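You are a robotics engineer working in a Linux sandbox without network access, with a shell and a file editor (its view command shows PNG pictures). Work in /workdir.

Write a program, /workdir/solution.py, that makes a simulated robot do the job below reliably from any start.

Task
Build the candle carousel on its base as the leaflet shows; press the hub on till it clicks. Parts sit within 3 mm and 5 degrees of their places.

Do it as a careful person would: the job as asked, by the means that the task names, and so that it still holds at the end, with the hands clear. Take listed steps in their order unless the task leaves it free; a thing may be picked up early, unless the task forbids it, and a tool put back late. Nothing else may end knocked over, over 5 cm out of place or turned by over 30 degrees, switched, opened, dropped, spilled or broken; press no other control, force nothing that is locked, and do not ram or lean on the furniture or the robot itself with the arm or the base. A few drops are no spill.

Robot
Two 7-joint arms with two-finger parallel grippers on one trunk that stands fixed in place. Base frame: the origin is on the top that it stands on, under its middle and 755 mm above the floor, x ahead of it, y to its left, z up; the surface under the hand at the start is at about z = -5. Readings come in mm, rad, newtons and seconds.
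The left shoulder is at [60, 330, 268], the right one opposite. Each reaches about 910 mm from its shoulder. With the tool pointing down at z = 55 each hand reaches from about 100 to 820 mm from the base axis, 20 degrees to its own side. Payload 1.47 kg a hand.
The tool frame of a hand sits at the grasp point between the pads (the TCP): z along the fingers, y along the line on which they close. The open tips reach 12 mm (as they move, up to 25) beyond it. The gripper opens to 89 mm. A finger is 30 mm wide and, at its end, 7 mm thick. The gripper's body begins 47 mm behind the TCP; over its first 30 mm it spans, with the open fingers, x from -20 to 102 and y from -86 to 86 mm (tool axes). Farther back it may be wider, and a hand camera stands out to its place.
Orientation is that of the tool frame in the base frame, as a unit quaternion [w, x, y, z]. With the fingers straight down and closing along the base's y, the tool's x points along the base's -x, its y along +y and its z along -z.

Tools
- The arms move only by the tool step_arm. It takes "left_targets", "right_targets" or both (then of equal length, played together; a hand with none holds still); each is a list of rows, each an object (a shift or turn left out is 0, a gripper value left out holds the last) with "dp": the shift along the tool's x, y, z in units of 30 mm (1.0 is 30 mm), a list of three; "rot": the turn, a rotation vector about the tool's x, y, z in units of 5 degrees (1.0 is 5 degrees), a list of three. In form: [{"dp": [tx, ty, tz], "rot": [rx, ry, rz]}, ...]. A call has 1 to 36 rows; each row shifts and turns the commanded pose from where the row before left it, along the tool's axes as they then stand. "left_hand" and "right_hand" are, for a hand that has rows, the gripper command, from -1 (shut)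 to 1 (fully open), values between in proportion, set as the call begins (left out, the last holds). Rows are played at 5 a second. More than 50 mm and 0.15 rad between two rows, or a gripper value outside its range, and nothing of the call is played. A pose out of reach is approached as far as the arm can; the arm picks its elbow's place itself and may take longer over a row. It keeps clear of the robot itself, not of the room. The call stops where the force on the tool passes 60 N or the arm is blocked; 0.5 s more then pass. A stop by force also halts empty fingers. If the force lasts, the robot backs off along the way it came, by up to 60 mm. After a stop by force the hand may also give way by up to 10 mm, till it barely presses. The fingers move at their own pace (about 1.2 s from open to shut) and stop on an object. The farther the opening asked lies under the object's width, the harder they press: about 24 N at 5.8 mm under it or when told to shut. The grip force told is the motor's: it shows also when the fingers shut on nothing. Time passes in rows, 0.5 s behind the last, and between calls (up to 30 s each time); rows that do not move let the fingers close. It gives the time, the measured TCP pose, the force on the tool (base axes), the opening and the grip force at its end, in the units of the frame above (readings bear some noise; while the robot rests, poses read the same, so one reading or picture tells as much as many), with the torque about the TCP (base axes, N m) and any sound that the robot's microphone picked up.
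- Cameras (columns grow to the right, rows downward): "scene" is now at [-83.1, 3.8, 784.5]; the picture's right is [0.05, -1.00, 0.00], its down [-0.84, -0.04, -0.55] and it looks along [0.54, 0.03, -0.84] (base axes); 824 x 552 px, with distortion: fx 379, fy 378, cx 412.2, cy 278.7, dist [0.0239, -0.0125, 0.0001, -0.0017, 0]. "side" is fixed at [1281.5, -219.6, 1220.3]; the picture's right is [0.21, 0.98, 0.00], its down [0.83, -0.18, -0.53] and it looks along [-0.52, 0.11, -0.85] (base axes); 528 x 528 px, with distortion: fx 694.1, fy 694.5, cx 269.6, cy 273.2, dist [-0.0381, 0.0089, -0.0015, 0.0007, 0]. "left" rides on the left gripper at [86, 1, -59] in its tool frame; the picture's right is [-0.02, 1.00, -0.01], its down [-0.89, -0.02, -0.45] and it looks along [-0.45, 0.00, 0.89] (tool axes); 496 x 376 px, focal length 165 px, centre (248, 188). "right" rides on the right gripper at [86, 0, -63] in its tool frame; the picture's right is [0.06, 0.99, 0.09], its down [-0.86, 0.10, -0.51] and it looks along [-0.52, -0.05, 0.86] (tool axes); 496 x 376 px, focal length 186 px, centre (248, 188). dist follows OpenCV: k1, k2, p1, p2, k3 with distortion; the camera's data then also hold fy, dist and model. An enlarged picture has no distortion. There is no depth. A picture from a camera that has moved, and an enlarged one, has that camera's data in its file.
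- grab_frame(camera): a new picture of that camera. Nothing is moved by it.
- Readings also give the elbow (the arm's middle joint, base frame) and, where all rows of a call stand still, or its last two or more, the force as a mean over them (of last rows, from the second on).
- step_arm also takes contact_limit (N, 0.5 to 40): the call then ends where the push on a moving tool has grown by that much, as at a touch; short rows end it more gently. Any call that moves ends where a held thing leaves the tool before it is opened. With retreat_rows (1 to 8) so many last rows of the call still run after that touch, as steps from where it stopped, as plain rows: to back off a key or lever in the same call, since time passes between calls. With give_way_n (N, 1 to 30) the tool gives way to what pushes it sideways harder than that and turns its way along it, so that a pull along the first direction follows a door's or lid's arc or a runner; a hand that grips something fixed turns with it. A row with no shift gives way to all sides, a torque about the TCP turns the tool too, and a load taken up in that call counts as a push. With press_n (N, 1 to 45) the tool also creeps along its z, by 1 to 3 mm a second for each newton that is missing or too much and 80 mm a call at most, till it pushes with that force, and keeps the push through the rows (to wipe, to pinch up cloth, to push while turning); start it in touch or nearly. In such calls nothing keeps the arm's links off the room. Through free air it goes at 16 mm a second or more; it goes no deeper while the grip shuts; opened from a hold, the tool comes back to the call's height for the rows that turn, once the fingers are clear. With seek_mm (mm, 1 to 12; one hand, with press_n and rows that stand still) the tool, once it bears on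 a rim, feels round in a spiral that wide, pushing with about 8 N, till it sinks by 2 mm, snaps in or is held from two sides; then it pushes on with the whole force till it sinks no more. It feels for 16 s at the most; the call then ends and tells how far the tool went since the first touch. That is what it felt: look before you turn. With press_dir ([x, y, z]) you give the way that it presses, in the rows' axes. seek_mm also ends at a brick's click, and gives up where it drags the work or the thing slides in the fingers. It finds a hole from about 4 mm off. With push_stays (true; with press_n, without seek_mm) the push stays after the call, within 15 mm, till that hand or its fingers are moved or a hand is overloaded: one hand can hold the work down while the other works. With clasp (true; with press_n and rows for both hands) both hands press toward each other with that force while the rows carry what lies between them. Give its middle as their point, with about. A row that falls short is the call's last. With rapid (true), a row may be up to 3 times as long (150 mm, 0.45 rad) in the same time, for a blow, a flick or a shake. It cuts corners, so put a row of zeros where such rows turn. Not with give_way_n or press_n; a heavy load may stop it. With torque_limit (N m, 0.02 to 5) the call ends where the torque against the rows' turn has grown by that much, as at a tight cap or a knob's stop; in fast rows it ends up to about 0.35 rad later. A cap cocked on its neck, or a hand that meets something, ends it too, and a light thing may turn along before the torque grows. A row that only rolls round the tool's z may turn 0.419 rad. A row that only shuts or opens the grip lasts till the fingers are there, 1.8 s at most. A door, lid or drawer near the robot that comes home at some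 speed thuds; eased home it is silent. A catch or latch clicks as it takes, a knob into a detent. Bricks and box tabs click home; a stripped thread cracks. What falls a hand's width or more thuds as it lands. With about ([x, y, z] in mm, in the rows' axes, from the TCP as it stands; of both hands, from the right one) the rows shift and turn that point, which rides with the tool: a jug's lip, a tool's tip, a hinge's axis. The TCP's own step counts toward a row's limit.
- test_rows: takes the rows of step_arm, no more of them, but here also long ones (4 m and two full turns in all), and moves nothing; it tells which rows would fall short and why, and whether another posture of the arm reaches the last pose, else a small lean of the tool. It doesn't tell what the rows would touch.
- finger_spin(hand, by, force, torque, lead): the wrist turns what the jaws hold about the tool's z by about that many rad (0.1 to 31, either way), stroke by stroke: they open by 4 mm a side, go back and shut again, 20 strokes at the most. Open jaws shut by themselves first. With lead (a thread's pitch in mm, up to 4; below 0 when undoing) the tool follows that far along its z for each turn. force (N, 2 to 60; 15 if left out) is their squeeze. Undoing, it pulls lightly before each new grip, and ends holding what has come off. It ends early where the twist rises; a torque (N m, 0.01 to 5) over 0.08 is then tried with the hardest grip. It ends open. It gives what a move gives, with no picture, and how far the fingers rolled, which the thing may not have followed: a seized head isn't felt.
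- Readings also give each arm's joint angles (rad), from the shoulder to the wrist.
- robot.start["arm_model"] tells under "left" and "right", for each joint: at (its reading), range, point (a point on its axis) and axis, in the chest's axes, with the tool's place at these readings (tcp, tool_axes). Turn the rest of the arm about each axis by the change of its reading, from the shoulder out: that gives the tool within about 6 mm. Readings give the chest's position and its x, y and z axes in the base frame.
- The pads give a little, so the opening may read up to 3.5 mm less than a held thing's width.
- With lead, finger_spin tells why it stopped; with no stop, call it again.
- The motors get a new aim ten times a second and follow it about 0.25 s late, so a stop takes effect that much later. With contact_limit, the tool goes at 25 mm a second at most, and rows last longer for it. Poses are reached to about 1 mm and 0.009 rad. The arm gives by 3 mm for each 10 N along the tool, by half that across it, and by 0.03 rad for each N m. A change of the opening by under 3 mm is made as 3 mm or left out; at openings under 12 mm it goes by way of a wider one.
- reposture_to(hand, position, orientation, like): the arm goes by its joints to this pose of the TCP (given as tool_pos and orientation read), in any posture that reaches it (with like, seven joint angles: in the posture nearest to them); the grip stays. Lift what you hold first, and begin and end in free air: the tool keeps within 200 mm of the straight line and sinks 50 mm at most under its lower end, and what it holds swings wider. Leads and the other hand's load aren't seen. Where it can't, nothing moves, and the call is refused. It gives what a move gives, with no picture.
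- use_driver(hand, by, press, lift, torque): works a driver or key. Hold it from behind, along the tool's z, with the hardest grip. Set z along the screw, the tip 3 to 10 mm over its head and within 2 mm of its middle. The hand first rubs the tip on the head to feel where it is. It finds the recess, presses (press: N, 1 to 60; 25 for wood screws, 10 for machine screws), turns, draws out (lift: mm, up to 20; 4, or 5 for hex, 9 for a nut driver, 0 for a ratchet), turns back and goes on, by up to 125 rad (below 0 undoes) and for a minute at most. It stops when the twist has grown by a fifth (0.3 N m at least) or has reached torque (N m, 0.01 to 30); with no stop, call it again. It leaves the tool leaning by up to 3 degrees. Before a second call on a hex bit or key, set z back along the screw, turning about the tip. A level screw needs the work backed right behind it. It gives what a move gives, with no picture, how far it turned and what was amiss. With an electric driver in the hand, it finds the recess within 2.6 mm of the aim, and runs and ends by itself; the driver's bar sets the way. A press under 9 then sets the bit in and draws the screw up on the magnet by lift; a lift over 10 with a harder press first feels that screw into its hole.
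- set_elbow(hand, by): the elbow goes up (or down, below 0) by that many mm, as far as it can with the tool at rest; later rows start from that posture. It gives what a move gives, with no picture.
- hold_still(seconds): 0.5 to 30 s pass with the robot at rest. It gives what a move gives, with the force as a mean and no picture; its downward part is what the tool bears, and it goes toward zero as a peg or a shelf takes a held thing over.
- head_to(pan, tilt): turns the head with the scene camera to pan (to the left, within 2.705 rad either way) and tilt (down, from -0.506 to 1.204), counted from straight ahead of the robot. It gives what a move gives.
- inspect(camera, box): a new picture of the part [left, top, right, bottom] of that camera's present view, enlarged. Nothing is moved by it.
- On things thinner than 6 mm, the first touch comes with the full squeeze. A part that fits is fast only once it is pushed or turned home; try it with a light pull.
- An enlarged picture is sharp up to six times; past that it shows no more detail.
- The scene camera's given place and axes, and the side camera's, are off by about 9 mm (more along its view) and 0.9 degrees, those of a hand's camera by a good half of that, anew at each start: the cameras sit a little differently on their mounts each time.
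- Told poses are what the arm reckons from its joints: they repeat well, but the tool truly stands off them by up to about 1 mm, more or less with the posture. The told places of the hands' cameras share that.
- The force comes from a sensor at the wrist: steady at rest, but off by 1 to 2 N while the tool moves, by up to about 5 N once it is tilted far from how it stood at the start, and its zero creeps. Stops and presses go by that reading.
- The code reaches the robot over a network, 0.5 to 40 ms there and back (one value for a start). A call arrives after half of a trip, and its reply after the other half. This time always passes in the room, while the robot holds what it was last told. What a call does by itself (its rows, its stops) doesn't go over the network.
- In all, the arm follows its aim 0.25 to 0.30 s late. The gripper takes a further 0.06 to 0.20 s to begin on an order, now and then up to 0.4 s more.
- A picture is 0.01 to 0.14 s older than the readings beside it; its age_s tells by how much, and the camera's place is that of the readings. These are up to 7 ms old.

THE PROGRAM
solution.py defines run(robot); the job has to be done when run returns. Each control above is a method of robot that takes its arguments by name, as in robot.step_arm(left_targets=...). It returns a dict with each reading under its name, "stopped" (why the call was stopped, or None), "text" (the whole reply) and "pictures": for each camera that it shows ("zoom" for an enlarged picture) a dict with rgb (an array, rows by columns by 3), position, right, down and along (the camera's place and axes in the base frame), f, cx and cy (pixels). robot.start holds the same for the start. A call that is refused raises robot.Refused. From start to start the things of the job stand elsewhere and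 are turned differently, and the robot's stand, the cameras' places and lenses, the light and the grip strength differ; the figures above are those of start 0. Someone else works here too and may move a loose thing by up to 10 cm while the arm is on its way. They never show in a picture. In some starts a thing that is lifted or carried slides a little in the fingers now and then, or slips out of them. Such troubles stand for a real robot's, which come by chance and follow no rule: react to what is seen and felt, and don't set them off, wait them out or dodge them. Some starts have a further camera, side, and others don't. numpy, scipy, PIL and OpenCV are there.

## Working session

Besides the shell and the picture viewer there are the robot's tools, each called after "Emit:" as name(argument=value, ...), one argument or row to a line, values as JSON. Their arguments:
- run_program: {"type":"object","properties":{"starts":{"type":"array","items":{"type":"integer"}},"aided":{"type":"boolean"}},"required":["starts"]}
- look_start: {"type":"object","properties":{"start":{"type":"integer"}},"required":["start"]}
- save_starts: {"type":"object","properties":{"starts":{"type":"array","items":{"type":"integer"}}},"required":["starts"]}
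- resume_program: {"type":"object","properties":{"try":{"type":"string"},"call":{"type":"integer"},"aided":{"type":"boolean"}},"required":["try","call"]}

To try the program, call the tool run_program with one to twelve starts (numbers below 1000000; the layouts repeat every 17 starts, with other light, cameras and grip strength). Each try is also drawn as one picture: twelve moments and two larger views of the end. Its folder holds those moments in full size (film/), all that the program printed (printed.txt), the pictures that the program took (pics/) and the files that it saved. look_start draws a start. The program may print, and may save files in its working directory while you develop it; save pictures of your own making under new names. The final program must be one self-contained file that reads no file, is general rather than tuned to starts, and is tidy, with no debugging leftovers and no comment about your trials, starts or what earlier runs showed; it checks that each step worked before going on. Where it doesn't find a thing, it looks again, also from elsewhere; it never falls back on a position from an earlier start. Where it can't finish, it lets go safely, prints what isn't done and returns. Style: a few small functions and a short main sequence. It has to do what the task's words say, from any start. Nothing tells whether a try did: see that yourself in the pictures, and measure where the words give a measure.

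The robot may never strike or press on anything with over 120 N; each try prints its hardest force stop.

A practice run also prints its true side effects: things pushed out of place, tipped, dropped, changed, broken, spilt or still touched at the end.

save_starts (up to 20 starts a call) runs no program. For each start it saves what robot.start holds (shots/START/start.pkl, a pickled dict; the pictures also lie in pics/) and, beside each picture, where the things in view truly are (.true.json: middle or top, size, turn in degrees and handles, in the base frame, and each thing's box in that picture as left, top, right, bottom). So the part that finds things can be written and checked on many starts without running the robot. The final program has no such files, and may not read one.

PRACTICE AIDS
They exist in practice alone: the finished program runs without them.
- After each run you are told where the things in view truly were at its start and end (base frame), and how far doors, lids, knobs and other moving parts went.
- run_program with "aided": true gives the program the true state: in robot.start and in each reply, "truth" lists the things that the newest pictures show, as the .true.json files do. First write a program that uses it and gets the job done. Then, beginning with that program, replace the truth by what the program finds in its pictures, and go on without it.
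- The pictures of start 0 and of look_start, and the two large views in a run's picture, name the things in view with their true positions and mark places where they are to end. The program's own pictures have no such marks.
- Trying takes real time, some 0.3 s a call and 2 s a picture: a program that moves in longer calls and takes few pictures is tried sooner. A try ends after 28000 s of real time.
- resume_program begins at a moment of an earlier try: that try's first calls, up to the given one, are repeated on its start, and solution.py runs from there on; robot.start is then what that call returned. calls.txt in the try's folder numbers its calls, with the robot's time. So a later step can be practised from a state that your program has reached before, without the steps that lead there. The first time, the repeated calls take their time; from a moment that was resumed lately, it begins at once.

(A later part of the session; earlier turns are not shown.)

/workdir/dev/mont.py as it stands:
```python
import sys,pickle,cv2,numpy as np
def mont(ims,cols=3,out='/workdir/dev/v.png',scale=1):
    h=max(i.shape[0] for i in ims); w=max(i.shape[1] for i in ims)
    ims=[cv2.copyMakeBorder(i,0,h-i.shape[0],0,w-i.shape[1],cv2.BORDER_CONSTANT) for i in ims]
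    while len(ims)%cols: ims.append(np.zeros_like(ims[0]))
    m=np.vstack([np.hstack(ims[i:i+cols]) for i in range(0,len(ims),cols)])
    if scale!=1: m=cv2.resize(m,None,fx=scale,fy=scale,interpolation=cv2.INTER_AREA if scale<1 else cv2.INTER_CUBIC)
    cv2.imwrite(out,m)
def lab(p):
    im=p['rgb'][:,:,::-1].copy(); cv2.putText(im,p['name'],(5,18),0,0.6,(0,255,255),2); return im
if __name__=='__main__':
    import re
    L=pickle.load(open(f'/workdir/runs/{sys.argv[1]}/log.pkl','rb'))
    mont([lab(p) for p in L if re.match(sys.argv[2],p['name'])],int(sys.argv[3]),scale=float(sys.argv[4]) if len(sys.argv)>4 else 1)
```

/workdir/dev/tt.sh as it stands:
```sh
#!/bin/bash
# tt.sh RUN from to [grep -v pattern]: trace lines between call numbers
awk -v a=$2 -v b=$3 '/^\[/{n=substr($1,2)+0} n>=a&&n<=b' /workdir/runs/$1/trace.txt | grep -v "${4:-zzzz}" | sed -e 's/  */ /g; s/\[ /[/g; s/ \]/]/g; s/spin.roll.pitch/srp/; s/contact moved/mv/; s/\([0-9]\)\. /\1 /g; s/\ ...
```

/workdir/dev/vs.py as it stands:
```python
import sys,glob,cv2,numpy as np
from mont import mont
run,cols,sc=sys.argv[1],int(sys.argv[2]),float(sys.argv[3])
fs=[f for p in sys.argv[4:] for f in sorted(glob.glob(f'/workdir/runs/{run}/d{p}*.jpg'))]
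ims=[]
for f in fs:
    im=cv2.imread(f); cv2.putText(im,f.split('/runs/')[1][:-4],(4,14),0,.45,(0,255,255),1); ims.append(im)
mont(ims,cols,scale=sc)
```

```bash
cd /workdir/dev && ./tt.sh 023_start23 400 562 | cut -c1-220 | head -90; cat ../runs/023_start23/printed.txt | head -30; ls ../runs | tail -12; df -h /workdir | tail -1
```

```text
[403] held vane [530.5 -313.3 25] ypr[-94.7 3.6 1.3] s0.84 gap 12.0 off [-0 -0.5 1.3] q [-0.2 0.36 0.07 2.2 0.83 0.8 -2.29]
[407] in hand s0.64 [0.63] mv [0.24 0.08 0.03] rot [0.1 -0.1 0.4] lean 33 q [-0.2 0.22 0.05 2.19 0.75 0.91 -2.17]
[414] in hand s0.69 [0.57, 0.72] mv [-0.13 -0.01 -0.43] rot [-1.4 0.2 -0.1] lean 30 q [0.65 0.01 0.05 2.1 -0.61 1.03 1.75]
[417] down 4 stop [0.45 0.41 0.49] F [-0.1 0 0.7]
[420] in hand s0.70 [0.63, 0.72] mv [-0.11 -0.06 -0.2] rot [0.4 -0.3 -0.4] lean 30 q [0.64 0.03 0.04 2.16 -0.64 0.95 1.8]
[426] confirm vane True [0.61, 0.46]
[434] study vane [524.1 -463.4 17.3] ypr[-95.2 1.8 0.9] s0.78 -> vane [519 -457.8 24.5] ypr[-94.5 3 1.3] s0.81 2.5s
[434] plan 5.2 right at[20 0 6] srp[-0 0 -0] early0.0 lean3 0.6s
[442] held vane [519 -457.8 24.5] ypr[-94.5 3.1 1.1] s0.81 gap 12.0 off [1 0.1 0.1] q [-0.24 0.29 0.01 2.24 0.1 0.61 -1.81]
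[446] in hand s0.69 [0.7] mv [0.4 -0.14 -0.45] rot [0.4 0.4 0.4] lean 3 q [-0.24 0.17 0 2.2 0.08 0.77 -1.79]
[451] in hand s0.70 [0.7, 0.71] mv [0.41 0.03 1.33] rot [-0.8 3.7 -0.2] lean 0 q [0.29 0.19 0.03 1.79 -0.01 1.15 -2.07]
[454] down 4 stop [0.14 0.6 0.2] F [-0.2 0 0.4]
[457] in hand s0.50 [0.54, 0.38] mv [-0.26 0.15 0.43] rot [0.2 -0.5 -0.4] lean 4 q [0.32 0.2 0.03 1.86 -0.08 1.06 -2.01]
[463] confirm vane True [0.62, 0.6]
[470] study vane [694.8 -163.7 18.1] ypr[-117.1 1.3 -53.8] s0.55 -> vane [703.8 -166.5 6.8] ypr[-117 0.7 -54.3] s0.65 2.0s
[470] plan none {'right': 10, 'left': 2}
[470] detour 10.3 right [21 0 6] lean28 1.4s
Setback: the fingers met something on the way to the vane.
[485] study vane [631.3 -373.1 12.7] ypr[-177.7 0.4 -17.7] s0.71 -> vane [630.9 -374.1 12.7] ypr[-177.8 -0.1 -17.3] s0.78 2.2s
[485] plan 5.8 right at[20 0 6] srp[-0 0 -0] early0.0 lean17 0.2s
[492] held vane [630.9 -374 12.8] ypr[-177.7 -0.1 -17.3] s0.78 gap 12.0 off [0.4 -0.5 -0.2] q [-0.2 0.72 0.02 1.58 0.35 0.94 -0.44]
[496] in hand s0.68 [0.74] mv [1.61 -0.32 -1.93] rot [0.4 0.2 -0.2] lean 17 q [-0.19 0.63 0.01 1.55 0.33 1.06 -0.4]
[502] in hand s0.69 [0.52, 0.79] mv [-0.85 0.22 1.02] rot [-0.8 -0.3 0.2] lean 0 q [0.46 0.23 0.01 1.75 0.01 1.17 2.27]
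[505] down 4 stop [0.66 0.15 0.4] F [-0.5 0.3 0.9]
[508] in hand s0.72 [0.48, 0.78] mv [0.14 0.02 0.37] rot [-0.1 0.1 0.5] lean 1 q [0.46 0.24 0.01 1.81 -0.01 1.08 2.27]
[514] confirm vane True [0.54, 0.43]
[523] study vane [435.6 -458.1 18.4] ypr[-95.7 1 -178.2] s0.82 -> vane [429.3 -451 24.7] ypr[-94.5 3.2 1.4] s0.83 2.4s
[523] plan 5.5 right at[19 0 6] srp[-0 0 15] early0.0 lean18 0.4s
[531] held vane [429.4 -451 24.7] ypr[-94.5 3.2 1.3] s0.83 gap 12.0 off [0 0.3 0.2] q [-0.53 0.12 0.14 2.48 0.47 0.68 -2.27]
[535] in hand s0.65 [0.64] mv [0.12 -0.15 0.11] rot [0.2 -0.5 0.2] lean 18 q [-0.53 -0.03 0.12 2.45 0.41 0.85 -2.2]
[541] in hand s0.66 [0.68, 0.68] mv [0.73 0.09 -0.35] rot [-0.9 0 -0.5] lean 15 q [0.01 -0.05 0.21 2.13 0.31 0.96 -1.29]
[544] down 4 free [0.28 -0.04 -0.31] F [0.1 -0.4 2.2]
[547] in hand s0.69 [0.59, 0.75] mv [0.19 0.07 -0.09] rot [-0.2 -0.2 -0.1] lean 16 q [0.01 -0.01 0.2 2.17 0.33 0.89 -1.32]
[553] confirm vane True [0.67, 0.52]
[561] study vane [703.9 -166.5 7] ypr[-117 0.6 -54.3] s0.65 -> vane [704.4 -166.6 7.1] ypr[-117.6 1.1 -55.1] s0.63 2.3s
[561] plan none {'right': 11, 'left': 0}
[561] detour 11.3 right [21 0 6] lean5 1.4s
Setback: the fingers met something on the way to the vane.
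Stopped: no loose vane is to be seen. Not built in: vane.
[811] END setbacks 1 real 1625s cpu 334s sim 1270.2
022_start6
022_start7
022_start8
023_start12
023_start13
023_start14
023_start16
023_start19
023_start20
023_start23
023_start25
replay
/dev/vda        252G  3.9G   78G   5% /
```

```bash
cd /workdir/dev && cat debug.py && cat calls.py && cat replay.py && cat t12.py
```

```text
# ======== DEV ONLY ========
import pickle as _pk, time as _tm, traceback as _tb, sys as _sys, os as _os
np.set_printoptions(precision=2, suppress=True, linewidth=200)
_LOG, _T0, _N, _STATE = [], _tm.time(), [0], {}
def _say(*a): print(f'[{_N[0]}]', *a, flush=True)
def _keep(x):
    if not _os.environ.get('REPLAY'):
        with open(f'log{_N[0] // 100:02d}.pk', 'ab') as f: _pk.dump(x, f)
class _Spy:
    def __init__(s, r): s._r = r; s.start = r.start; s.Refused = r.Refused
    def __getattr__(s, n):
        def call(**k):
            try: rep = getattr(s._r, n)(**k)
            except s.Refused as e:
                _keep((n, k, e.args)); _say('REFUSED', n, str(e)[:200]); raise
            _N[0] += 1
            small = dict(rep); small['pictures'] = {c: dict(p, rgb=cv2.imencode('.png', p['rgb'])[1]) for c, p in (rep.get('pictures') or {}).items()}
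            _keep((n, k, small))
            if 't' in rep: _STATE['last'] = rep
            extra = [l for l in rep.get('text', '').split('\n') if l.startswith(('heard', 'stopped')) and 'as much as was asked' not in l]
            if extra: _say('   !', n, ' | '.join(extra)[:260])
            return rep
        return call
def _draw(view, things, others):
    im = view.rgb[:, :, ::-1].copy()
    for t in things:
        if (t.middle - view.eye) @ view.pose[:3, 2] < 5: continue
        m = Match(t, view, 0.8, others)
        if not len(m.points): continue
        for u, v in zip(view.project(m.points), m.pull(np.zeros(len(m.points)))[1]):
            x, y = u.round().astype(int); im[y:y + 1, x:x + 1] = (255, 255, 0) if v > .4 else (255, 0, 255)
    return cv2.resize(im, (int(im.shape[1] * 376 / im.shape[0]), 376), interpolation=cv2.INTER_AREA)
def _pic(name, views, things, others):
    if _os.environ.get('NOPIC'): return
    cv2.imwrite(f'd{_N[0]:04d}_{name}.jpg', np.hstack([_draw(v, things, others) for v in views]), [1, 93])
def _desc(t):
    e = Rotation.from_matrix(t.pose[:3, :3]).as_euler('ZYX', degrees=True)
    return f'{t.kind} {t.middle.round(1)} ypr{e.round(1)} s{t.score:.2f}'
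def _tw(p): return f'{p[:3,3].round(2)} {np.degrees(rotation_vector(p)).round(2)}'
def _after(name):
    def deco(g):
        f = globals()[name]
        def w(*a, **k):
            t = _tm.process_time(); r = f(*a, **k); _STATE['dt'] = _tm.process_time() - t; g(r, *a, **k); return r
        globals()[name] = w
    return deco
@_after('calibrate')
def _(r, shop, arm, *a): _say('calibrated', arm.side, _tw(arm.camera.mount), _desc(shop.the('base')))
@_after('take_stock')
def _(r, shop, views):
    _say('head', _tw(shop.head.mount), 'tiles', len(views), 'stock', ' '.join(f'{t.kind[:4]}{t.score:.2f}' for t in shop.things[3:]))
    v = from_above(views, shop.floor, *TABLE, 1.0); im = v.rgb[:, :, ::-1].copy()
    for t in shop.things:
        for u in v.project(Match(t, v, 1, shop.things).points): cv2.circle(im, u.round().astype(int).tolist(), 1, (255, 0, 255), -1)
    cv2.imwrite(f'd{_N[0]:04d}_stock.jpg', np.rot90(im))
@_after('study')
def _(r, shop, guess):
    _say('study', _desc(guess), '->', _desc(r[0]) if r[0] else None, f"{_STATE['dt']:.1f}s"); _pic('study_' + guess.kind, r[1], shop.things + ([] if r[0] else [guess]), shop.things)
def _views(views): return [(cv2.imencode('.png', v.rgb)[1], v.pose, v.focal, v.centre, [(b.centres, b.radii) for b in v.blockers]) for v in views]
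def _things(shop): return [(t.kind, t.pose, t.shape.pieces if t.kind == 'mat' else None) for t in shop.things]
@_after('locate')
def _(r, shop, guess, views, *a, **k):
    if a: _say('  anyhow', _desc(r))
    elif not _os.environ.get('REPLAY'): _pk.dump((_views(views), _things(shop), shop.floor, (guess.kind, guess.pose), (r.pose, r.score)), open(f'case{_N[0]:04d}.pk', 'wb'))
@_after('plan_direct')
def _(r, shop, part, *a):
    if _STATE.get('pn') == _N[0]: return
    _STATE['pn'] = _N[0]
    if not r.arm: return _say('plan none', {k.side: len(v) for k, v in a[0].items()})
    e = Rotation.from_matrix((turn('y', 180) @ r.grip.pose)[:3, :3]).as_euler('ZXY', degrees=True)
    _say(f'plan {r.cost:.1f} {r.arm.side} at{r.grip.point} spin/roll/pitch{e.round()} early{r.grip.early:.1f} lean{180 - tilt_of(r.tool):.0f}', f"{_STATE['dt']:.1f}s")
@_after('take_hold')
def _(r, shop, part, plan, *a): _say('held', _desc(part), 'gap', plan.arm.gap, 'off', (plan.arm.pose - plan.tool)[:3, 3].round(1), 'q', plan.arm.joints)
_fc = follow_carousel
def follow_carousel(shop, views, *a, **k):
    b = shop.the('base').pose; an = rotor_angle(shop) if shop.built else 0
    try: _fc(shop, views, *a, **k)
    except Astray: _pic('astray', views[:3], [shop.the('base'), *shop.built], shop.things); raise
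    d = inv(b) @ shop.the('base').pose; dp = (shop.the("base").pose - b)[:3, 3]; da = rotor_angle(shop) - an if shop.built else 0
    if norm(dp) > 1.5 or abs(heading(d[:, 0])) > 1 or abs(da) > 2: _say(f'  carousel moved {dp.round(2)} {heading(d[:, 0]):.2f}', f'rotor {an:.1f}->{an + da:.1f}')
_fh = find_in_hand
def find_in_hand(shop, arm, views):
    b = inv(arm.hold); r = _fh(shop, arm, views); c = inv(arm.hold)
    _say(f'  in hand s{r:.2f}', [round(float(agreement(arm.load, [v], shop.things)), 2) for v in views], 'contact moved', (place_points(c, arm.grip.point) - place_points(b, arm.grip.point)).round(2), 'rot', np.degrees(rotation_vector(c @ inv(b))).round(1), 'lean', round(180 - tilt_of(arm.pose)), 'q', arm.joints)
    _pic('hover_' + arm.load.kind, views, [arm.load, shop.the('base'), *shop.built], shop.things); return r
_li = lower_into
def lower_into(shop, arm, seat, nudges):
    g = arm.glide; goal = seat @ arm.hold
    def glide(t, pace=20.0, **k):
        s = g(t, pace, **k)
        if pace < 2: _say('    down', k['contact_limit'], 'stop' if s else 'free', (arm.pose - goal)[:3, 3].round(2), 'F', np.array(_STATE['last'][arm.side + '_force']))
        return s
    arm.glide = glide
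    try: return _li(shop, arm, seat, nudges)
    finally: del arm.glide
_mf = misfit
def misfit(part, pose):
    m = _mf(part, pose)
    if .6 < m < 5: _say(f'  misfit {part.kind} {m:.2f}', (part.middle - part.copy(pose).middle).round(1), f'tilt {tilt_of(part.pose):.1f}')
    return m
_cf = confirm
def confirm(shop, part, views):
    r = _cf(shop, part, views)
    if not r or len(views) == 2: _say('confirm', part.kind, r, [round(float(agreement(part, [v], shop.things)), 2) for v in views]); _pic('confirm_' + part.kind, views, [part], shop.things)
    return r
@_after('plan_detour')
def _(r, shop, part, *a): _say('detour', round(r.cost, 1), r.arm.side, r.grip.point, f'lean{180 - tilt_of(r.tool):.0f}', f"{_STATE['dt']:.1f}s")
@_after('find_blocker')
def _(r, shop, part): _say('blocker', r and _desc(r))
@_after('turn_rotor')
def _(r, shop, by): _say('turned rotor', round(by), '->', round(rotor_angle(shop), 1))
_print = print
def print(*a, **k):
    if str(a[0]).startswith('Setback'): _STATE['sb'] = _STATE.get('sb', 0) + 1
    _STATE['out'] = _STATE.get('out') or open(_os.devnull if _os.environ.get('REPLAY') else 'trace.txt', 'w'); _STATE['out'].write(' '.join(map(str, a)) + '\n'); _STATE['out'].flush()
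    if _os.environ.get('REPLAY') or not str(a[0]).startswith('[') or 'END' in str(a[1]) or 'Traceback' in str(a[1]): _print(*a, **k)
_run = run
def run(robot):
    spy = _Spy(robot); _keep(dict(robot.start))
    try: _run(spy)
    except Exception: _say(_tb.format_exc()[-1500:])
    finally:
        _say(f'END setbacks {_STATE.get("sb", 0)} real {_tm.time() - _T0:.0f}s cpu {_tm.process_time():.0f}s sim {_STATE["last"]["t"]}')
"""calls.py RUN a b : compact view of calls a..b"""
import sys,pickle,numpy as np
np.set_printoptions(precision=1,suppress=True,linewidth=220)
from replay import records
st,log=records(sys.argv[1]); a,b=int(sys.argv[2]),int(sys.argv[3]); n=0; side='right'
for name,k,r in log:
    if isinstance(r,tuple):
        if a<=n<=b: print('   refused',name,np.array(k.get('position')),np.array(k.get('like')))
        continue
    n+=1
    side=k.get('hand') or next((s for s in('left','right') if s+'_targets' in k),side)
    if not a<=n<=b: continue
    if name=='inspect': print(n,'inspect',k['camera']); continue
    o={x:(len(v) if x.endswith('targets') else round(v,2) if isinstance(v,float) else v) for x,v in k.items() if x not in('position','orientation','like','hand','press_dir')}
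    ex=[l[:90] for l in r['text'].split('\n') if l.startswith(('heard','stopped'))]
    print(n,name[:5],side[0],str(o).replace("'",'').replace('_targets','').replace('contact_limit','cl'),np.array(r[side+'_tool_pos']),'F',np.array(r[side+'_force']),'gap',r[side+'_finger_gap'],r[side+'_grasp_force'],*(['q',np.round(r[side+'_joint angles'],2).tolist()] if len(sys.argv)>4 else []),*ex)
"""replay.py RUN [stop_call]: runs the current code against the recorded replies; leaves shop in G['SHOP']"""
import sys,os,glob,pickle,cv2,numpy as np
os.environ['REPLAY']='1'
class Stop(BaseException): pass
def records(run):
    if os.path.exists(f'/workdir/runs/{run}/log.pkl'): return pickle.load(open(f'/workdir/runs/{run}/log.pkl','rb'))
    L=[]
    for p in sorted(glob.glob(f'/workdir/runs/{run}/log*.pk')):
        with open(p,'rb') as f:
            while f.peek(1): L.append(pickle.load(f))
    return L[0],L[1:]
def decode(rep):
    return dict(rep,pictures={c:dict(p,rgb=cv2.imdecode(p['rgb'],1)) for c,p in rep['pictures'].items()})
class Fake:
    class Refused(Exception): pass
    def __init__(s,run,stop): s.start,s.log=records(run); s.i=0; s.n=0; s.stop=stop
    def __getattr__(s,n):
        def call(**k):
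            if s.i>=len(s.log) or s.n>=s.stop: raise Stop('end')
            name,kw,rep=s.log[s.i]
            if name!=n: raise Stop(f'diverged at {s.n}: {n} vs recorded {name}')
            s.i+=1
            if isinstance(rep,tuple): raise s.Refused(*rep)
            s.n+=1; return decode(rep)
        return call
def replay(run,stop=99999,old=True,hook=None,quiet=False):
    os.makedirs('/workdir/runs/replay',exist_ok=True); os.chdir('/workdir/runs/replay')
    os.system('rm -f *.jpg')
    G={}
    if old: src=open(f'/workdir/runs/{run}/solution.py').read()
    else: src=''.join(open(f).read() for f in sorted(glob.glob('/workdir/dev/src/*.py')))+open('/workdir/dev/debug.py').read()
    if quiet: os.environ['NOPIC']='1'; G['print']=lambda *a,**k:None
    exec(compile(src,'solution','exec'),G)
    S=G['Shop']
    def Shop(r): G['SHOP']=S(r); return G['SHOP']
    G['Shop']=Shop
    if hook: hook(G)
    try: G['_run'](G['_Spy'](Fake(run,stop)))
    except Stop as e: print('STOP',e)
    return G
if __name__=='__main__': replay(sys.argv[1],int(sys.argv[2]) if len(sys.argv)>2 else 99999,len(sys.argv)<4)
from lib import *
def desc(t):
    e = Rotation.from_matrix(t.pose[:3, :3]).as_euler('ZYX', degrees=True)
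    return f'{t.kind} {t.middle.round()} {e.round()} s{t.score:.2f}'.replace('. ',' ').replace('  ',' ')
def case(f):
    vs,th,floor,g,old=pickle.load(open(f,'rb'))
    shop=Shop.__new__(Shop); shop.built=[]; shop.floor=floor; shop.things=[Thing(k,p,s and Shape(*s)) for k,p,s in th]
    o=Thing(g[0],old[0]); o.score=old[1]
    return shop,Thing(*g),[View(a if a.ndim==3 else cv2.imdecode(a,1),b,f,ce,[Balls(*x) for x in bl]) for a,b,f,ce,bl in vs],o
if __name__=='__main__':
  for f in sorted(sum((glob.glob(p) for p in sys.argv[2:]),[])):
    shop,g,views,o=case(f)
    if g.kind not in sys.argv[1]: continue
    t0=time.time(); a=locate(shop,g,views); t1=time.time(); b=locate(shop,g,views,(0,15,30,45),True)
    print(f[-12:-3],desc(o),'|',desc(a)[len(g.kind):],f'{t1-t0:.0f}s |',desc(b)[len(g.kind):],f'{time.time()-t1:.0f}s')
```

```bash
cd /workdir/dev && python calls.py 023_start23 470 480; python calls.py 023_start23 561 572; grep -n "moved\|^\[5[6-9]\|^\[[678]..\]" ../runs/023_start23/trace.txt | cut -c1-200 | head -50; ls ../runs/023_start23 | grep -v "^d0[0-4]\|case" | tr '\n' ' '
```

```text
470 inspect right
471 step_ r {right: 1, right_hand: -0.48} [ 732.8 -219.1  166.3] F [-0.1  0.2 -0.1] gap 23.2 0.0
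472 repos r {} [ 704.5 -105.    88.3] F [0.  0.2 0.3] gap 23.2 0.1
473 hold_ r {seconds: 0.5} [ 704.4 -104.7   88.3] F [0.  0.2 0. ] gap 23.2 0.0
474 inspect right
475 step_ r {right: 3, cl: 8} [ 712.8 -129.2   40.3] F [-0.1  0.1  0. ] gap 23.2 0.0
476 step_ r {right: 5, cl: 6} [ 713.5 -132.2   35.9] F [-0.1  0.1  0.3] gap 23.2 0.2 stopped in row 5 (right hand): the force on the tool changed by as much as was asked; the 
477 step_ r {right: 3} [ 704.2 -103.5   87.2] F [0.  0.3 0. ] gap 23.2 0.0
478 repos r {} [ 703.8 -229.7  126.8] F [-0.1  0.1  0. ] gap 23.2 0.1
479 repos r {} [ 674.2 -342.5  166. ] F [-0.9  0.1  0. ] gap 23.2 0.1
480 step_ r {right: 1, right_hand: 1.0} [ 674.5 -342.8  166.3] F [0. 0. 0.] gap 88.8 0.0
561 inspect right
562 step_ r {right: 1, right_hand: -0.48} [ 674.8 -263.4  133.8] F [0.3 0.  0.1] gap 22.4 0.1
563 repos r {} [ 675.8 -264.5  184.3] F [0.4 0.1 0.2] gap 22.4 0.1
564 repos r {} [ 710.8 -143.1  147.3] F [ 0.3  0.  -0.2] gap 22.4 0.1
565 repos r {} [ 711.1 -143.5   98.3] F [ 0.1  0.  -0.2] gap 22.4 0.0
566 hold_ r {seconds: 0.5} [ 711.  -143.5   98.2] F [ 0.3 -0.1 -0.1] gap 22.4 0.2
567 inspect right
568 step_ r {right: 3, cl: 8} [ 715.4 -143.2   43.6] F [ 0.  -0.2  0.1] gap 22.4 0.0
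569 step_ r {right: 5, cl: 6} [ 715.9 -144.7   32.8] F [ 0.3 -0.1  0.2] gap 22.4 0.1
570 step_ r {right: 1, right_hand: -1.0} [ 716.3 -144.5   34.1] F [ 1.  -0.3  2.3] gap 12.5 28.1
571 step_ r {right: 5, cl: 15} [ 716.5 -144.7   51.8] F [ 0.3  0.1 -0.1] gap 12.5 27.4
572 step_ r {right: 4} [ 716.1 -145.1   93.4] F [ 0.1  0.1 -0.7] gap 12.5 28.1
3:[56] calibrated left [-2.89  3.12 -7.79] [ 0.23 -0.35 -0.24] base [ 530.4 -133.5   35.4] ypr[73.7 -0.   0. ] s0.83
4:[59] head [ 1.38 14.95  5.45] [0.67 0.5  0.44] tiles 6 stock vane0.82 hub0.81 turn0.80 post0.80 vane0.79 post0.79 beam0.78 vane0.78 vane0.71 snow0.62 teal0.58 teal0.58 vane0.55 fir0.56 hold0.53 hold
8:[76]   in hand s0.74 [0.7] contact moved [ 0.53  0.19 -0.71] rot [-0.   0.2  0. ] lean 0 q [ 0.15  0.07 -0.03  2.15  0.    0.92 -1.33]
9:[82]   in hand s0.69 [0.57, 0.76] contact moved [ 0.59 -0.06  2.07] rot [ 0.2 -1.5 -0.5] lean 0 q [ 0.76  0.73  0.03  1.16 -0.02  1.24 -1.59]
11:[88]   in hand s0.73 [0.6, 0.78] contact moved [-0.12  0.21 -0.09] rot [-0.1 -0.2 -2.5] lean 1 q [ 0.75  0.75  0.02  1.21  0.01  1.18 -1.62]
16:[112]   in hand s0.41 [0.42] contact moved [-0.88  0.1   0.1 ] rot [ 0.1  0.3 -0.1] lean 1 q [ 0.35  0.42  0.05  1.78 -0.04  0.94 -1.45]
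17:[117]   in hand s0.41 [0.33, 0.56] contact moved [ 1.43  0.01 -0.57] rot [ 0.4  0.2 -0.3] lean 0 q [ 0.75  0.69 -0.03  1.35  0.02  1.1   2.05]
19:[123]   carousel moved [-0.22  0.15  0.23] 0.14 rotor 2.4->26.9
20:[123]   in hand s0.36 [0.32, 0.23] contact moved [ 0.34 -0.05 -0.53] rot [-0.4 -1.3 -0.2] lean 1 q [ 0.75  0.71 -0.03  1.39  0.03  1.03  2.03]
21:[129]   carousel moved [0.18 0.07 0.07] -0.13 rotor 26.9->1.7
27:[147]   in hand s0.44 [0.46] contact moved [ 0.89  0.04 -0.57] rot [0.6 0.4 0.2] lean 1 q [0.57 0.25 0.01 2.03 0.   0.84 0.23]
28:[153]   in hand s0.56 [0.48, 0.74] contact moved [-0.97  0.68  1.07] rot [ 0.2 -1.  -0.3] lean 1 q [ 0.81  0.86  0.02  1.06 -0.01  1.23 -1.  ]
30:[159]   in hand s0.58 [0.47, 0.65] contact moved [-0.18 -0.22 -0.07] rot [ 0.2 -0.2  0.2] lean 1 q [ 0.8   0.89  0.03  1.08 -0.    1.18 -0.99]
35:[186]   in hand s0.71 [0.78] contact moved [-0.6   0.01  0.31] rot [-0.4  0.7 -0.5] lean 2 q [0.46 0.55 0.01 1.65 0.02 0.96 0.27]
36:[191]   in hand s0.64 [0.73, 0.14] contact moved [ 0.31  0.22 -0.01] rot [ 0.1  1.2 -0.3] lean 1 q [ 0.83  0.56  0.01  1.68 -0.    0.88 -2.59]
38:[197]   in hand s0.80 [0.86, 0.29] contact moved [ 1.02  0.21 -0.65] rot [ 0.5 -0.7  0.2] lean 2 q [ 0.84  0.59  0.01  1.73 -0.03  0.79 -2.59]
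43:[223]   in hand s0.70 [0.83] contact moved [-0.38 -0.42  0.16] rot [-1.4  0.6  1. ] lean 16 q [ 0.69  0.87 -0.02  1.2   0.24  0.85  2.37]
44:[228]   in hand s0.63 [0.62, 0.76] contact moved [ 0.93  0.52 -0.92] rot [ 1.  -0.1 -0.5] lean 16 q [0.24 0.67 0.01 1.48 0.16 1.24 0.46]
46:[234]   in hand s0.70 [0.82, 0.55] contact moved [-0.33  0.24  0.59] rot [ 0.2 -0.1 -0. ] lean 16 q [0.25 0.7  0.01 1.49 0.15 1.19 0.47]
51:[259]   in hand s0.69 [0.66] contact moved [-0.24  0.02 -0.14] rot [-0.1  0.4  0.1] lean 0 q [ 0.66  0.06 -0.06  2.1   0.01  0.99 -0.38]
52:[263]   in hand s0.61 [0.63, 0.61] contact moved [ 1.1   0.25 -0.23] rot [ 0.  -0.2  0. ] lean 1 q [ 0.7   0.59 -0.04  1.4   0.03  1.15  1.95]
54:[269]   in hand s0.51 [0.5, 0.51] contact moved [-0.14 -0.29 -0.27] rot [0.1 0.3 0.3] lean 0 q [ 0.71  0.63 -0.04  1.42  0.03  1.1   1.95]
59:[294]   in hand s0.68 [0.65] contact moved [-0.12  0.2  -0.01] rot [-0.   0.3  0. ] lean 15 q [ 0.47  0.17  0.01  1.92 -0.03  1.31 -0.11]
60:[301]   in hand s0.67 [0.71, 0.62] contact moved [ 0.98  0.22 -0.23] rot [-0.  -0.3 -0.6] lean 15 q [ 0.83  0.7  -0.03  1.29  0.25  0.98  2.24]
62:[307]   in hand s0.56 [0.52, 0.59] contact moved [-0.08 -0.03 -0.14] rot [-0.3 -0.2 -0.6] lean 15 q [ 0.84  0.72 -0.03  1.31  0.24  0.93  2.23]
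67:[332]   in hand s0.72 [0.68] contact moved [ 0.19  0.14 -0.51] rot [-0.1 -0.1  0.1] lean 4 q [ 0.39  0.8  -0.03  1.23  0.04  1.18  1.71]
68:[337]   in hand s0.71 [0.64, 0.73] contact moved [-0.08 -0.26  0.03] rot [-1.2 -0.   0. ] lean 0 q [ 0.81  0.72 -0.05  1.04  0.03  1.37  2.06]
70:[343]   in hand s0.67 [0.62, 0.66] contact moved [-0.08  0.17 -0.4 ] rot [ 0.8 -0.  -0. ] lean 1 q [ 0.8   0.76 -0.04  1.13  0.04  1.28  2.05]
75:[367]   in hand s0.73 [0.72] contact moved [ 0.57  0.22 -0.8 ] rot [0.4 0.2 0.2] lean 0 q [ 0.14  0.6  -0.03  1.55  0.01  0.99  1.37]
76:[372]   in hand s0.60 [0.62, 0.7] contact moved [-0.42 -0.34  0.52] rot [-1.   0.2 -0. ] lean 0 q [ 0.78  0.72  0.01  1.01 -0.01  1.41  1.43]
78:[378]   in hand s0.66 [0.63, 0.71] contact moved [ 0.43 -0.18  0.13] rot [ 0.1 -0.2 -0.1] lean 1 q [ 0.78  0.74  0.01  1.04 -0.01  1.37  1.43]
84:[407]   in hand s0.64 [0.63] contact moved [0.24 0.08 0.03] rot [ 0.1 -0.1  0.4] lean 33 q [-0.2   0.22  0.05  2.19  0.75  0.91 -2.17]
85:[414]   in hand s0.69 [0.57, 0.72] contact moved [-0.13 -0.01 -0.43] rot [-1.4  0.2 -0.1] lean 30 q [ 0.65  0.01  0.05  2.1  -0.61  1.03  1.75]
87:[420]   in hand s0.70 [0.63, 0.72] contact moved [-0.11 -0.06 -0.2 ] rot [ 0.4 -0.3 -0.4] lean 30 q [ 0.64  0.03  0.04  2.16 -0.64  0.95  1.8 ]
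92:[446]   in hand s0.69 [0.7] contact moved [ 0.4  -0.14 -0.45] rot [0.4 0.4 0.4] lean 3 q [-0.24  0.17  0.    2.2   0.08  0.77 -1.79]
93:[451]   in hand s0.70 [0.7, 0.71] contact moved [0.41 0.03 1.33] rot [-0.8  3.7 -0.2] lean 0 q [ 0.29  0.19  0.03  1.79 -0.01  1.15 -2.07]
95:[457]   in hand s0.50 [0.54, 0.38] contact moved [-0.26  0.15  0.43] rot [ 0.2 -0.5 -0.4] lean 4 q [ 0.32  0.2   0.03  1.86 -0.08  1.06 -2.01]
104:[496]   in hand s0.68 [0.74] contact moved [ 1.61 -0.32 -1.93] rot [ 0.4  0.2 -0.2] lean 17 q [-0.19  0.63  0.01  1.55  0.33  1.06 -0.4 ]
105:[502]   in hand s0.69 [0.52, 0.79] contact moved [-0.85  0.22  1.02] rot [-0.8 -0.3  0.2] lean 0 q [0.46 0.23 0.01 1.75 0.01 1.17 2.27]
107:[508]   in hand s0.72 [0.48, 0.78] contact moved [0.14 0.02 0.37] rot [-0.1  0.1  0.5] lean 1 q [ 0.46  0.24  0.01  1.81 -0.01  1.08  2.27]
112:[535]   in hand s0.65 [0.64] contact moved [ 0.12 -0.15  0.11] rot [ 0.2 -0.5  0.2] lean 18 q [-0.53 -0.03  0.12  2.45  0.41  0.85 -2.2 ]
113:[541]   in hand s0.66 [0.68, 0.68] contact moved [ 0.73  0.09 -0.35] rot [-0.9  0.  -0.5] lean 15 q [ 0.01 -0.05  0.21  2.13  0.31  0.96 -1.29]
115:[547]   in hand s0.69 [0.59, 0.75] contact moved [ 0.19  0.07 -0.09] rot [-0.2 -0.2 -0.1] lean 16 q [ 0.01 -0.01  0.2   2.17  0.33  0.89 -1.32]
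117:[561] study vane [ 703.9 -166.5    7. ] ypr[-117.     0.6  -54.3] s0.65 -> vane [ 704.4 -166.6    7.1] ypr[-117.6    1.1  -55.1] s0.63 2.3s
118:[561] plan none {'right': 11, 'left': 0}
119:[561] detour 11.3 right [21.  0.  6.] lean5 1.4s
120:[570] held vane [ 704.5 -166.6    7.1] ypr[-117.6    0.9  -54.5] s0.63 gap 12.5 off [-0.1  0.1  1.3] q [ 0.27  0.9   0.02  1.29 -0.1   0.87 -0.74]
121:[574]   in hand s0.64 [0.68] contact moved [-0.54  0.08  3.48] rot [23.4 -9.2  2.4] lean 6 q [ 0.27  0.81  0.03  1.27 -0.09  0.98 -0.75]
122:[578]   in hand s0.50 [0.52] contact moved [-0.39  0.58  0.24] rot [ 0.1 -0.3 -0.2] lean 57 q [ 0.09  0.74 -0.03  1.48 -0.07  1.91  1.82]
123:[589] study vane [ 433.2 -302.6   30.9] ypr[ 80.1  10.5 -30.2] s0.63 -> vane [ 424.8 -301.    20.8] ypr[ 79.9  -4.7 -67.8] s0.85 2.5s
calls.txt d0502_hover_vane.jpg d0508_hover_vane.jpg d0514_confirm_vane.jpg d0523_study_vane.jpg d0535_hover_vane.jpg d0541_hover_vane.jpg d0547_hover_vane.jpg d0553_confirm_vane.jpg d0561_study_vane.jpg d0574_hover_vane.jpg d0578_hover_vane.jpg d0589_study_vane.jpg d0600_hover_vane.jpg d0606_hover_vane.jpg d0620_study_vane.jpg d0631_hover_vane.jpg d0637_astray.jpg d0658_hover_vane.jpg d0664_hover_vane.jpg d0670_confirm_vane.jpg d0692_study_vane.jpg d0702_study_vane.jpg d0711_study_vane.jpg d0717_study_vane.jpg d0726_study_vane.jpg d0796_study_vane.jpg film film.png log00.pk log01.pk log02.pk log03.pk log04.pk log05.pk log06.pk log07.pk log08.pk pics printed.txt solution.py trace.txt 
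```

```bash
cd /workdir/dev && ./tt.sh 023_start23 585 700 | cut -c1-200; python calls.py 023_start23 624 640 q | cut -c1-230;  python vs.py 023_start23 2 1 0620_study_vane 0631_hover_vane 0637_astray
```

```text
[589] study vane [433.2 -302.6 30.9] ypr[80.1 10.5 -30.2] s0.63 -> vane [424.8 -301 20.8] ypr[79.9 -4.7 -67.8] s0.85 2.5s
[589] plan none {'right': 26, 'left': 9}
[589] detour 10.3 right [21 0 6] lean9 4.7s
[596] held vane [424.9 -301.1 20.8] ypr[79.8 -4.8 -67.9] s0.85 gap 12.5 off [0.4 0.3 0.7] q [-0.13 0.07 0.1 2.55 0.15 0.63 1.59]
[600] in hand s0.61 [0.68] mv [0.27 0.17 -0.22] rot [10.2 -4.3 2.5] lean 8 q [-0.13 -0.08 0.09 2.51 0.14 0.83 1.61]
[606] in hand s0.78 [0.81] mv [-0.06 0.28 1.06] rot [-2.8 1.9 -1.4] lean 36 q [0.89 0.84 0.01 1.36 -0.68 0.47 -0.35]
[620] study vane [573 228.3 19.1] ypr[-79.7 2.6 -49.9] s0.85 -> vane [568.6 225.7 15.9] ypr[-77.3 9.8 -30.5] s0.80 2.1s
[620] plan 8.1 left at[20 0 6] srp[-180 0 0] early0.0 lean32 0.2s
[627] held vane [568.5 225.7 16] ypr[-77.5 9.9 -30.4] s0.80 gap 12.0 off [0.3 -0.4 -0.2] q [0.11 0.88 0.04 1.27 0.01 1.54 -1.16]
[631] in hand s0.79 [0.79] mv [0.11 0.48 0.05] rot [-0.5 -0.9 -0.1] lean 32 q [0.1 0.81 0.05 1.23 0.01 1.67 -1.16]
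[638] REFUSED reposture_to it found no way there; nothing moved
[649] REFUSED reposture_to it found no way there; nothing moved
[658] in hand s0.75 [0.71, 0.8] mv [1.18 -0.3 -1.8] rot [1.6 1.4 0.1] lean 1 q [0.81 0.57 0.04 1.25 -0.01 1.32 -2.01]
[661] down 4 stop [-0.91 -0.54 0.72] F [-0.9 -1.2 0.3]
[664] in hand s0.68 [0.56, 0.83] mv [0.36 0.01 -0] rot [-0.4 -0.2 -0.1] lean 2 q [0.82 0.59 0.04 1.28 -0.04 1.28 -1.99]
[670] confirm vane True [0.49, 0.67]
[692] anyhow vane [235.5 -315 4.2] ypr[-34.3 10.1 -32.6] s0.42
[692] study vane [231.1 -311.9 15] ypr[-34.5 12 -28.6] s0.46 -> None 10.5s
624 inspect left
625 step_ l {left: 3, cl: 8} [582.  250.5  52.6] F [ 0.  -0.7  0.1] gap 20.4 0.0 q [0.11, 0.89, 0.04, 1.23, 0.01, 1.58, -1.16]
626 step_ l {left: 6, cl: 6} [576.  250.   40.7] F [ 0.  -0.9  0.3] gap 20.4 0.0 q [0.11, 0.88, 0.04, 1.28, 0.01, 1.54, -1.16]
627 step_ l {left: 1, left_hand: -1.0} [576.1 250.   41. ] F [ 0.1 -1.2  1. ] gap 12.0 28.0 q [0.11, 0.88, 0.04, 1.27, 0.01, 1.54, -1.16]
628 step_ l {left: 5, cl: 15} [576.3 250.   59.1] F [-0.3 -0.8 -0.4] gap 12.0 28.4 q [0.11, 0.85, 0.04, 1.27, 0.01, 1.58, -1.16]
629 step_ l {left: 3} [576.1 250.2 100.6] F [-0.3 -1.  -0.6] gap 12.0 27.7 q [0.1, 0.8, 0.05, 1.23, 0.01, 1.66, -1.16]
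630 hold_ l {seconds: 0.5} [576.5 250.2 101.1] F [-0.2 -1.1 -0.4] gap 12.0 28.5 q [0.1, 0.8, 0.05, 1.23, 0.01, 1.67, -1.16]
631 inspect left
632 repos l {} [575.9 249.9 210.3] F [-0.4 -1.1 -0.3] gap 12.0 28.3 q [0.1, 0.74, 0.06, 1.01, 0.01, 1.94, -1.14]
633 repos l {} [ 487.4 -146.6  282.3] F [ 0.  -0.7 -0.7] gap 12.0 27.9 q [0.81, 0.64, 0.04, 0.98, -0.0, 1.52, -2.01]
634 repos l {} [ 486.8 -146.5  232.2] F [-0.1 -1.  -0.1] gap 12.0 28.2 q [0.8, 0.62, 0.05, 1.17, -0.01, 1.35, -2.01]
635 hold_ l {seconds: 0.5} [ 486.9 -146.3  231.6] F [ 0.2 -0.7 -0.2] gap 12.0 27.7 q [0.8, 0.62, 0.05, 1.17, -0.01, 1.36, -2.01]
636 inspect left
637 inspect scene
638 repos l {} [ 483.  -142.5  357.3] F [-0.5 -0.8 -0.1] gap 12.0 27.6 q [0.78, 0.42, 0.07, 1.17, -0.02, 1.36, -2.0]
   refused reposture_to [443.  335.9 888.8] [ 0.7 -0.3 -0.5  0.9  0.   1.2  0. ]
639 step_ l {left: 8} [527.3 -84.7 480.3] F [-0.4 -1.1 -0.4] gap 12.0 27.5 q [0.74, 0.28, -0.0, 1.11, -0.03, 1.33, -1.6]
640 step_ l {left: 8} [547.9  -5.1 599.4] F [ 0.  -1.3 -1. ] gap 12.0 27.6 q [0.68, 0.14, -0.08, 1.06, -0.02, 1.3, -1.2]
```

View /workdir/dev/v.png

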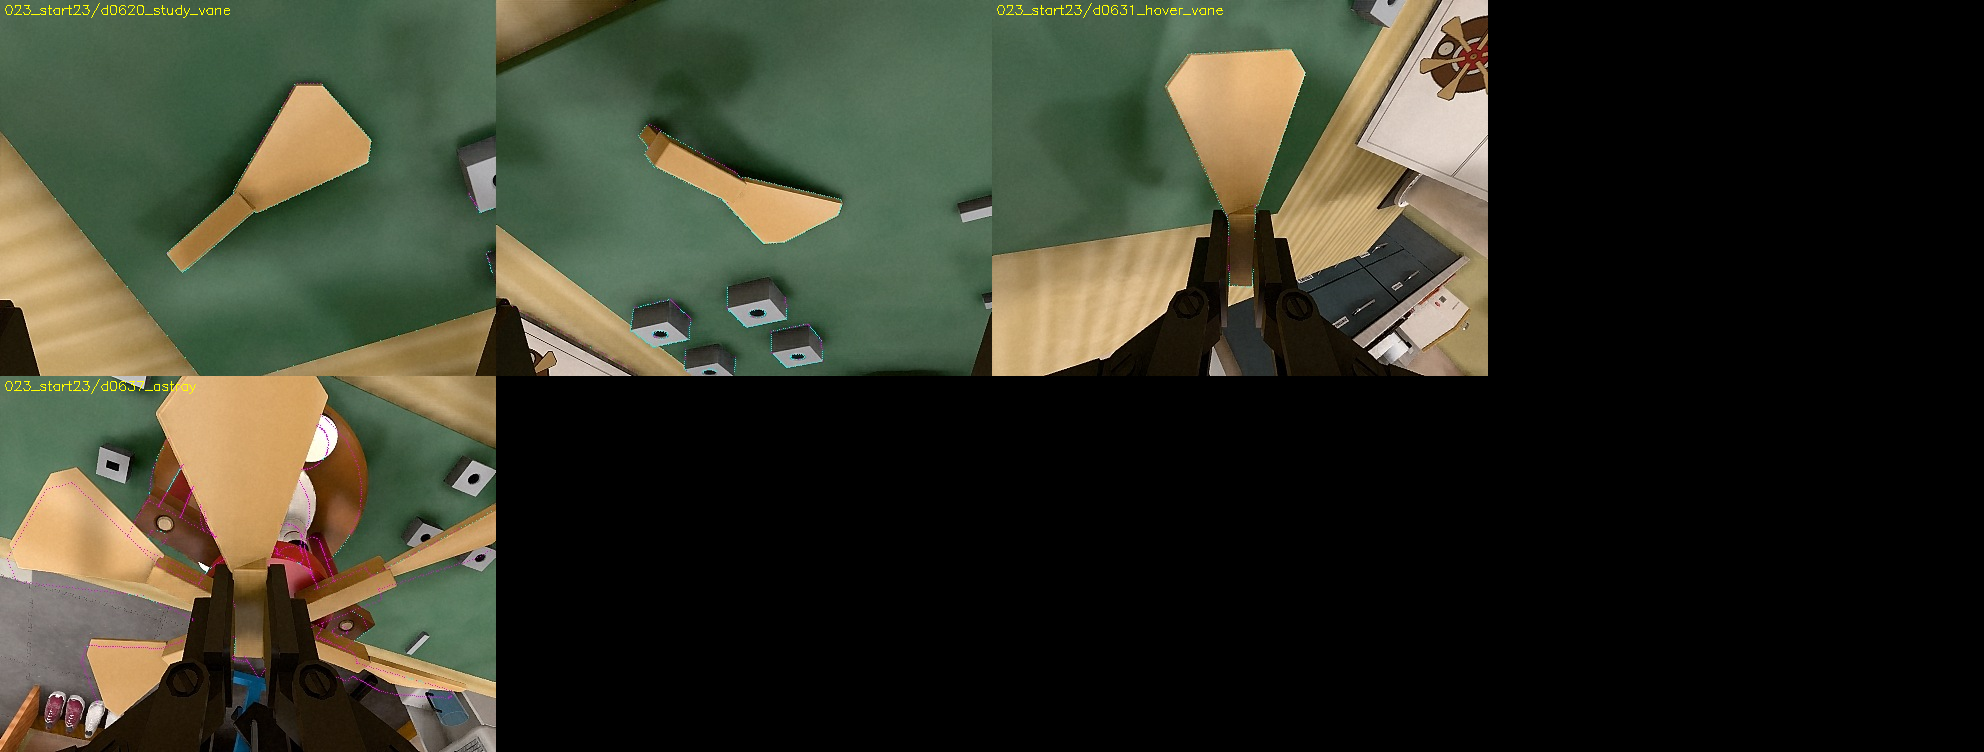

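```bash
cd /workdir/dev && python calls.py 023_start23 574 616 q | cut -c1-190; ls ../runs/023_start23/film; python vs.py 023_start23 2 0.8 0578_hover_vane 0589_study_vane 0600_hover_vane 0606_hover_vane
```

```text
574 inspect right
575 repos r {} [ 762.9 -311.1  232.4] F [ 0.2  0.1 -0.1] gap 12.5 28.0 q [0.02, 0.61, 0.04, 1.26, -0.1, 0.98, -0.74]
576 repos r {} [ 451.3 -323.5  103.6] F [-0.1  0.  -0.3] gap 12.5 27.9 q [0.09, 0.74, -0.03, 1.48, -0.07, 1.91, 1.82]
577 hold_ r {seconds: 0.5} [ 451.3 -323.3  103.4] F [ 0.1 -0.1 -0.5] gap 12.5 27.5 q [0.09, 0.74, -0.03, 1.48, -0.07, 1.91, 1.82]
578 inspect right
579 step_ r {right: 8, cl: 6} [ 451.5 -323.8   53.5] F [ 0.1  0.2 -0.2] gap 12.0 28.4 q [0.09, 0.83, -0.03, 1.49, -0.06, 1.81, 1.82] stopped in row 8 (right hand): the force on the tool chan
580 step_ r {right: 1, right_hand: -0.48} [ 451.6 -323.9   53.5] F [-0.1  0.4 -0.2] gap 22.8 0.0 q [0.09, 0.83, -0.03, 1.49, -0.06, 1.81, 1.83]
581 step_ r {right: 4} [ 461.5 -322.6   60.1] F [-0.2  0.2 -0.5] gap 22.8 0.0 q [0.1, 0.85, -0.04, 1.43, -0.06, 1.85, 1.82]
582 step_ r {right: 3, cl: 15} [ 504.8 -315.    88.7] F [ 0.1  0.2 -0.3] gap 22.8 0.1 q [0.1, 0.98, -0.04, 1.11, -0.06, 2.05, 1.81]
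583 repos r {} [ 538.4 -322.8  154. ] F [ 0.2  0.1 -0.1] gap 22.8 0.1 q [0.05, 0.65, 0.01, 1.35, -0.09, 1.78, 1.3]
584 step_ r {right: 1, right_hand: 1.0} [ 538.6 -321.9  153.5] F [ 0.  -0.2 -0.1] gap 88.3 0.0 q [0.05, 0.65, 0.01, 1.35, -0.09, 1.78, 1.3]
585 hold_ r {seconds: 0.5} [ 538.6 -321.9  153.5] F [ 0.1  0.  -0.2] gap 88.3 0.1 q [0.05, 0.65, 0.01, 1.35, -0.09, 1.78, 1.3]
586 inspect right
587 repos r {} [ 430.2 -376.9  175.3] F [-0.1  0.   0. ] gap 88.3 0.0 q [-0.29, 0.01, -0.03, 2.18, 0.32, 1.32, 2.4]
588 hold_ r {seconds: 0.5} [ 430.7 -376.9  175.3] F [ 0.   0.3 -0.1] gap 88.3 0.1 q [-0.28, 0.02, -0.03, 2.18, 0.32, 1.33, 2.4]
589 inspect right
590 step_ r {right: 1, right_hand: -0.48} [ 430.7 -376.9  175.3] F [ 0.3  0.1 -0.1] gap 22.8 0.0 q [-0.28, 0.02, -0.03, 2.18, 0.32, 1.33, 2.4]
591 repos r {} [ 427.  -334.3  107.6] F [ 0.1 -0.3  0. ] gap 22.8 0.1 q [-0.15, -0.07, 0.09, 2.47, 0.14, 0.85, 1.58]
592 hold_ r {seconds: 0.5} [ 427.2 -334.5  107.8] F [ 0.1  0.  -0.1] gap 22.8 0.0 q [-0.15, -0.06, 0.09, 2.47, 0.14, 0.86, 1.58]
593 inspect right
594 step_ r {right: 3, cl: 8} [ 421.3 -329.6   54. ] F [0.3 0.  0.2] gap 22.8 0.1 q [-0.14, 0.05, 0.1, 2.53, 0.15, 0.68, 1.57]
595 step_ r {right: 5, cl: 6} [ 420.7 -327.9   43.8] F [0. 0. 0.] gap 22.8 0.1 q [-0.13, 0.08, 0.1, 2.54, 0.14, 0.64, 1.6]
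596 step_ r {right: 1, right_hand: -1.0} [ 420.6 -327.8   43.8] F [0.2 0.2 0.1] gap 12.5 27.2 q [-0.13, 0.08, 0.1, 2.55, 0.15, 0.63, 1.6]
597 step_ r {right: 5, cl: 15} [ 420.4 -327.7   62.1] F [ 0.3  0.2 -0.1] gap 12.5 27.7 q [-0.13, 0.02, 0.1, 2.54, 0.14, 0.69, 1.6]
598 step_ r {right: 3} [ 420.6 -327.5  103.9] F [ 0.1 -0.1 -0.3] gap 12.5 27.9 q [-0.13, -0.09, 0.09, 2.51, 0.14, 0.83, 1.61]
599 hold_ r {seconds: 0.5} [ 421.5 -327.6  103.7] F [ 0.1  0.3 -0.4] gap 12.5 27.8 q [-0.13, -0.08, 0.09, 2.51, 0.14, 0.83, 1.61]
600 inspect right
601 repos r {} [ 422.1 -327.5  284.9] F [-0.2  0.2 -0.3] gap 12.5 27.5 q [-0.14, -0.3, 0.08, 2.17, 0.11, 1.39, 1.66]
602 repos r {} [ 638.7 -198.9  288.9] F [-0.2 -0.2  0. ] gap 12.5 27.4 q [0.24, 0.17, 0.06, 1.76, -0.28, 0.93, 0.65]
603 repos r {} [698.1 116.6 262.5] F [ 0.5  0.4 -0.3] gap 12.5 27.8 q [0.64, 0.64, 0.0, 1.36, -0.67, 0.47, -0.36]
604 repos r {} [557.3 247.4 108.9] F [ 0.4  0.4 -0.1] gap 12.5 27.9 q [0.89, 0.84, 0.01, 1.36, -0.68, 0.48, -0.35]
605 hold_ r {seconds: 0.5} [556.9 247.5 108.6] F [ 0.2  0.1 -0.2] gap 12.5 28.2 q [0.89, 0.84, 0.01, 1.36, -0.68, 0.48, -0.35]
606 inspect right
607 step_ r {right: 7, cl: 6} [556.9 247.3  54.1] F [ 0.2  0.2 -0.1] gap 12.5 27.8 q [0.89, 0.96, 0.01, 1.28, -0.66, 0.49, -0.34]
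608 step_ r {right: 11, cl: 4} [557.7 248.6  43.1] F [0.2 0.3 0.9] gap 12.5 28.0 q [0.9, 0.98, 0.0, 1.26, -0.66, 0.48, -0.33] stopped in row 11 (right hand): the force on the tool changed by
609 step_ r {right: 1, right_hand: -0.48} [557.2 247.8  42.9] F [ 0.3  0.3 -0.3] gap 23.2 0.1 q [0.9, 0.98, 0.0, 1.27, -0.66, 0.48, -0.33]
610 step_ r {right: 4} [550.8 245.9  52.8] F [ 0.2  0.5 -0.2] gap 23.2 0.1 q [0.9, 0.94, 0.0, 1.31, -0.67, 0.48, -0.32]
611 step_ r {right: 3, cl: 15} [524.3 235.7  97.7] F [0.4 0.3 0. ] gap 23.2 0.0 q [0.92, 0.78, 0.01, 1.47, -0.68, 0.5, -0.3]
612 repos r {} [648.3  18.3 578.8] F [0.2 0.5 0.1] gap 23.2 0.1 q [0.78, 0.24, -0.21, 1.19, -0.36, 0.85, -0.13]
613 repos r {} [ 441.6 -334.7  888.2] F [ 0.3  0.3 -0.5] gap 23.2 0.0 q [0.7, -0.32, -0.48, 0.93, -0.02, 1.18, 0.01]
614 repos l {} [621.5 200.9 170.4] F [ 0.  -1.3 -0.4] gap 25.6 0.0 q [0.23, 0.45, 0.0, 1.6, -0.01, 1.16, -0.28]
615 step_ l {left: 1, left_hand: 1.0} [621.1 201.1 170.4] F [ 0.2 -0.8 -0.2] gap 88.8 0.1 q [0.23, 0.45, 0.0, 1.6, -0.01, 1.16, -0.28]
616 hold_ l {seconds: 0.5} [621.1 201.1 170.4] F [-0.2 -0.8  0. ] gap 88.8 0.1 q [0.23, 0.45, 0.0, 1.6, -0.01, 1.16, -0.28]
00_0s.png
01_67s.png
02_93s.png
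03_164s.png
04_240s.png
05_335s.png
06_414s.png
07_570s.png
08_779s.png
09_1017s.png
10_1143s.png
11_1270s.png
```

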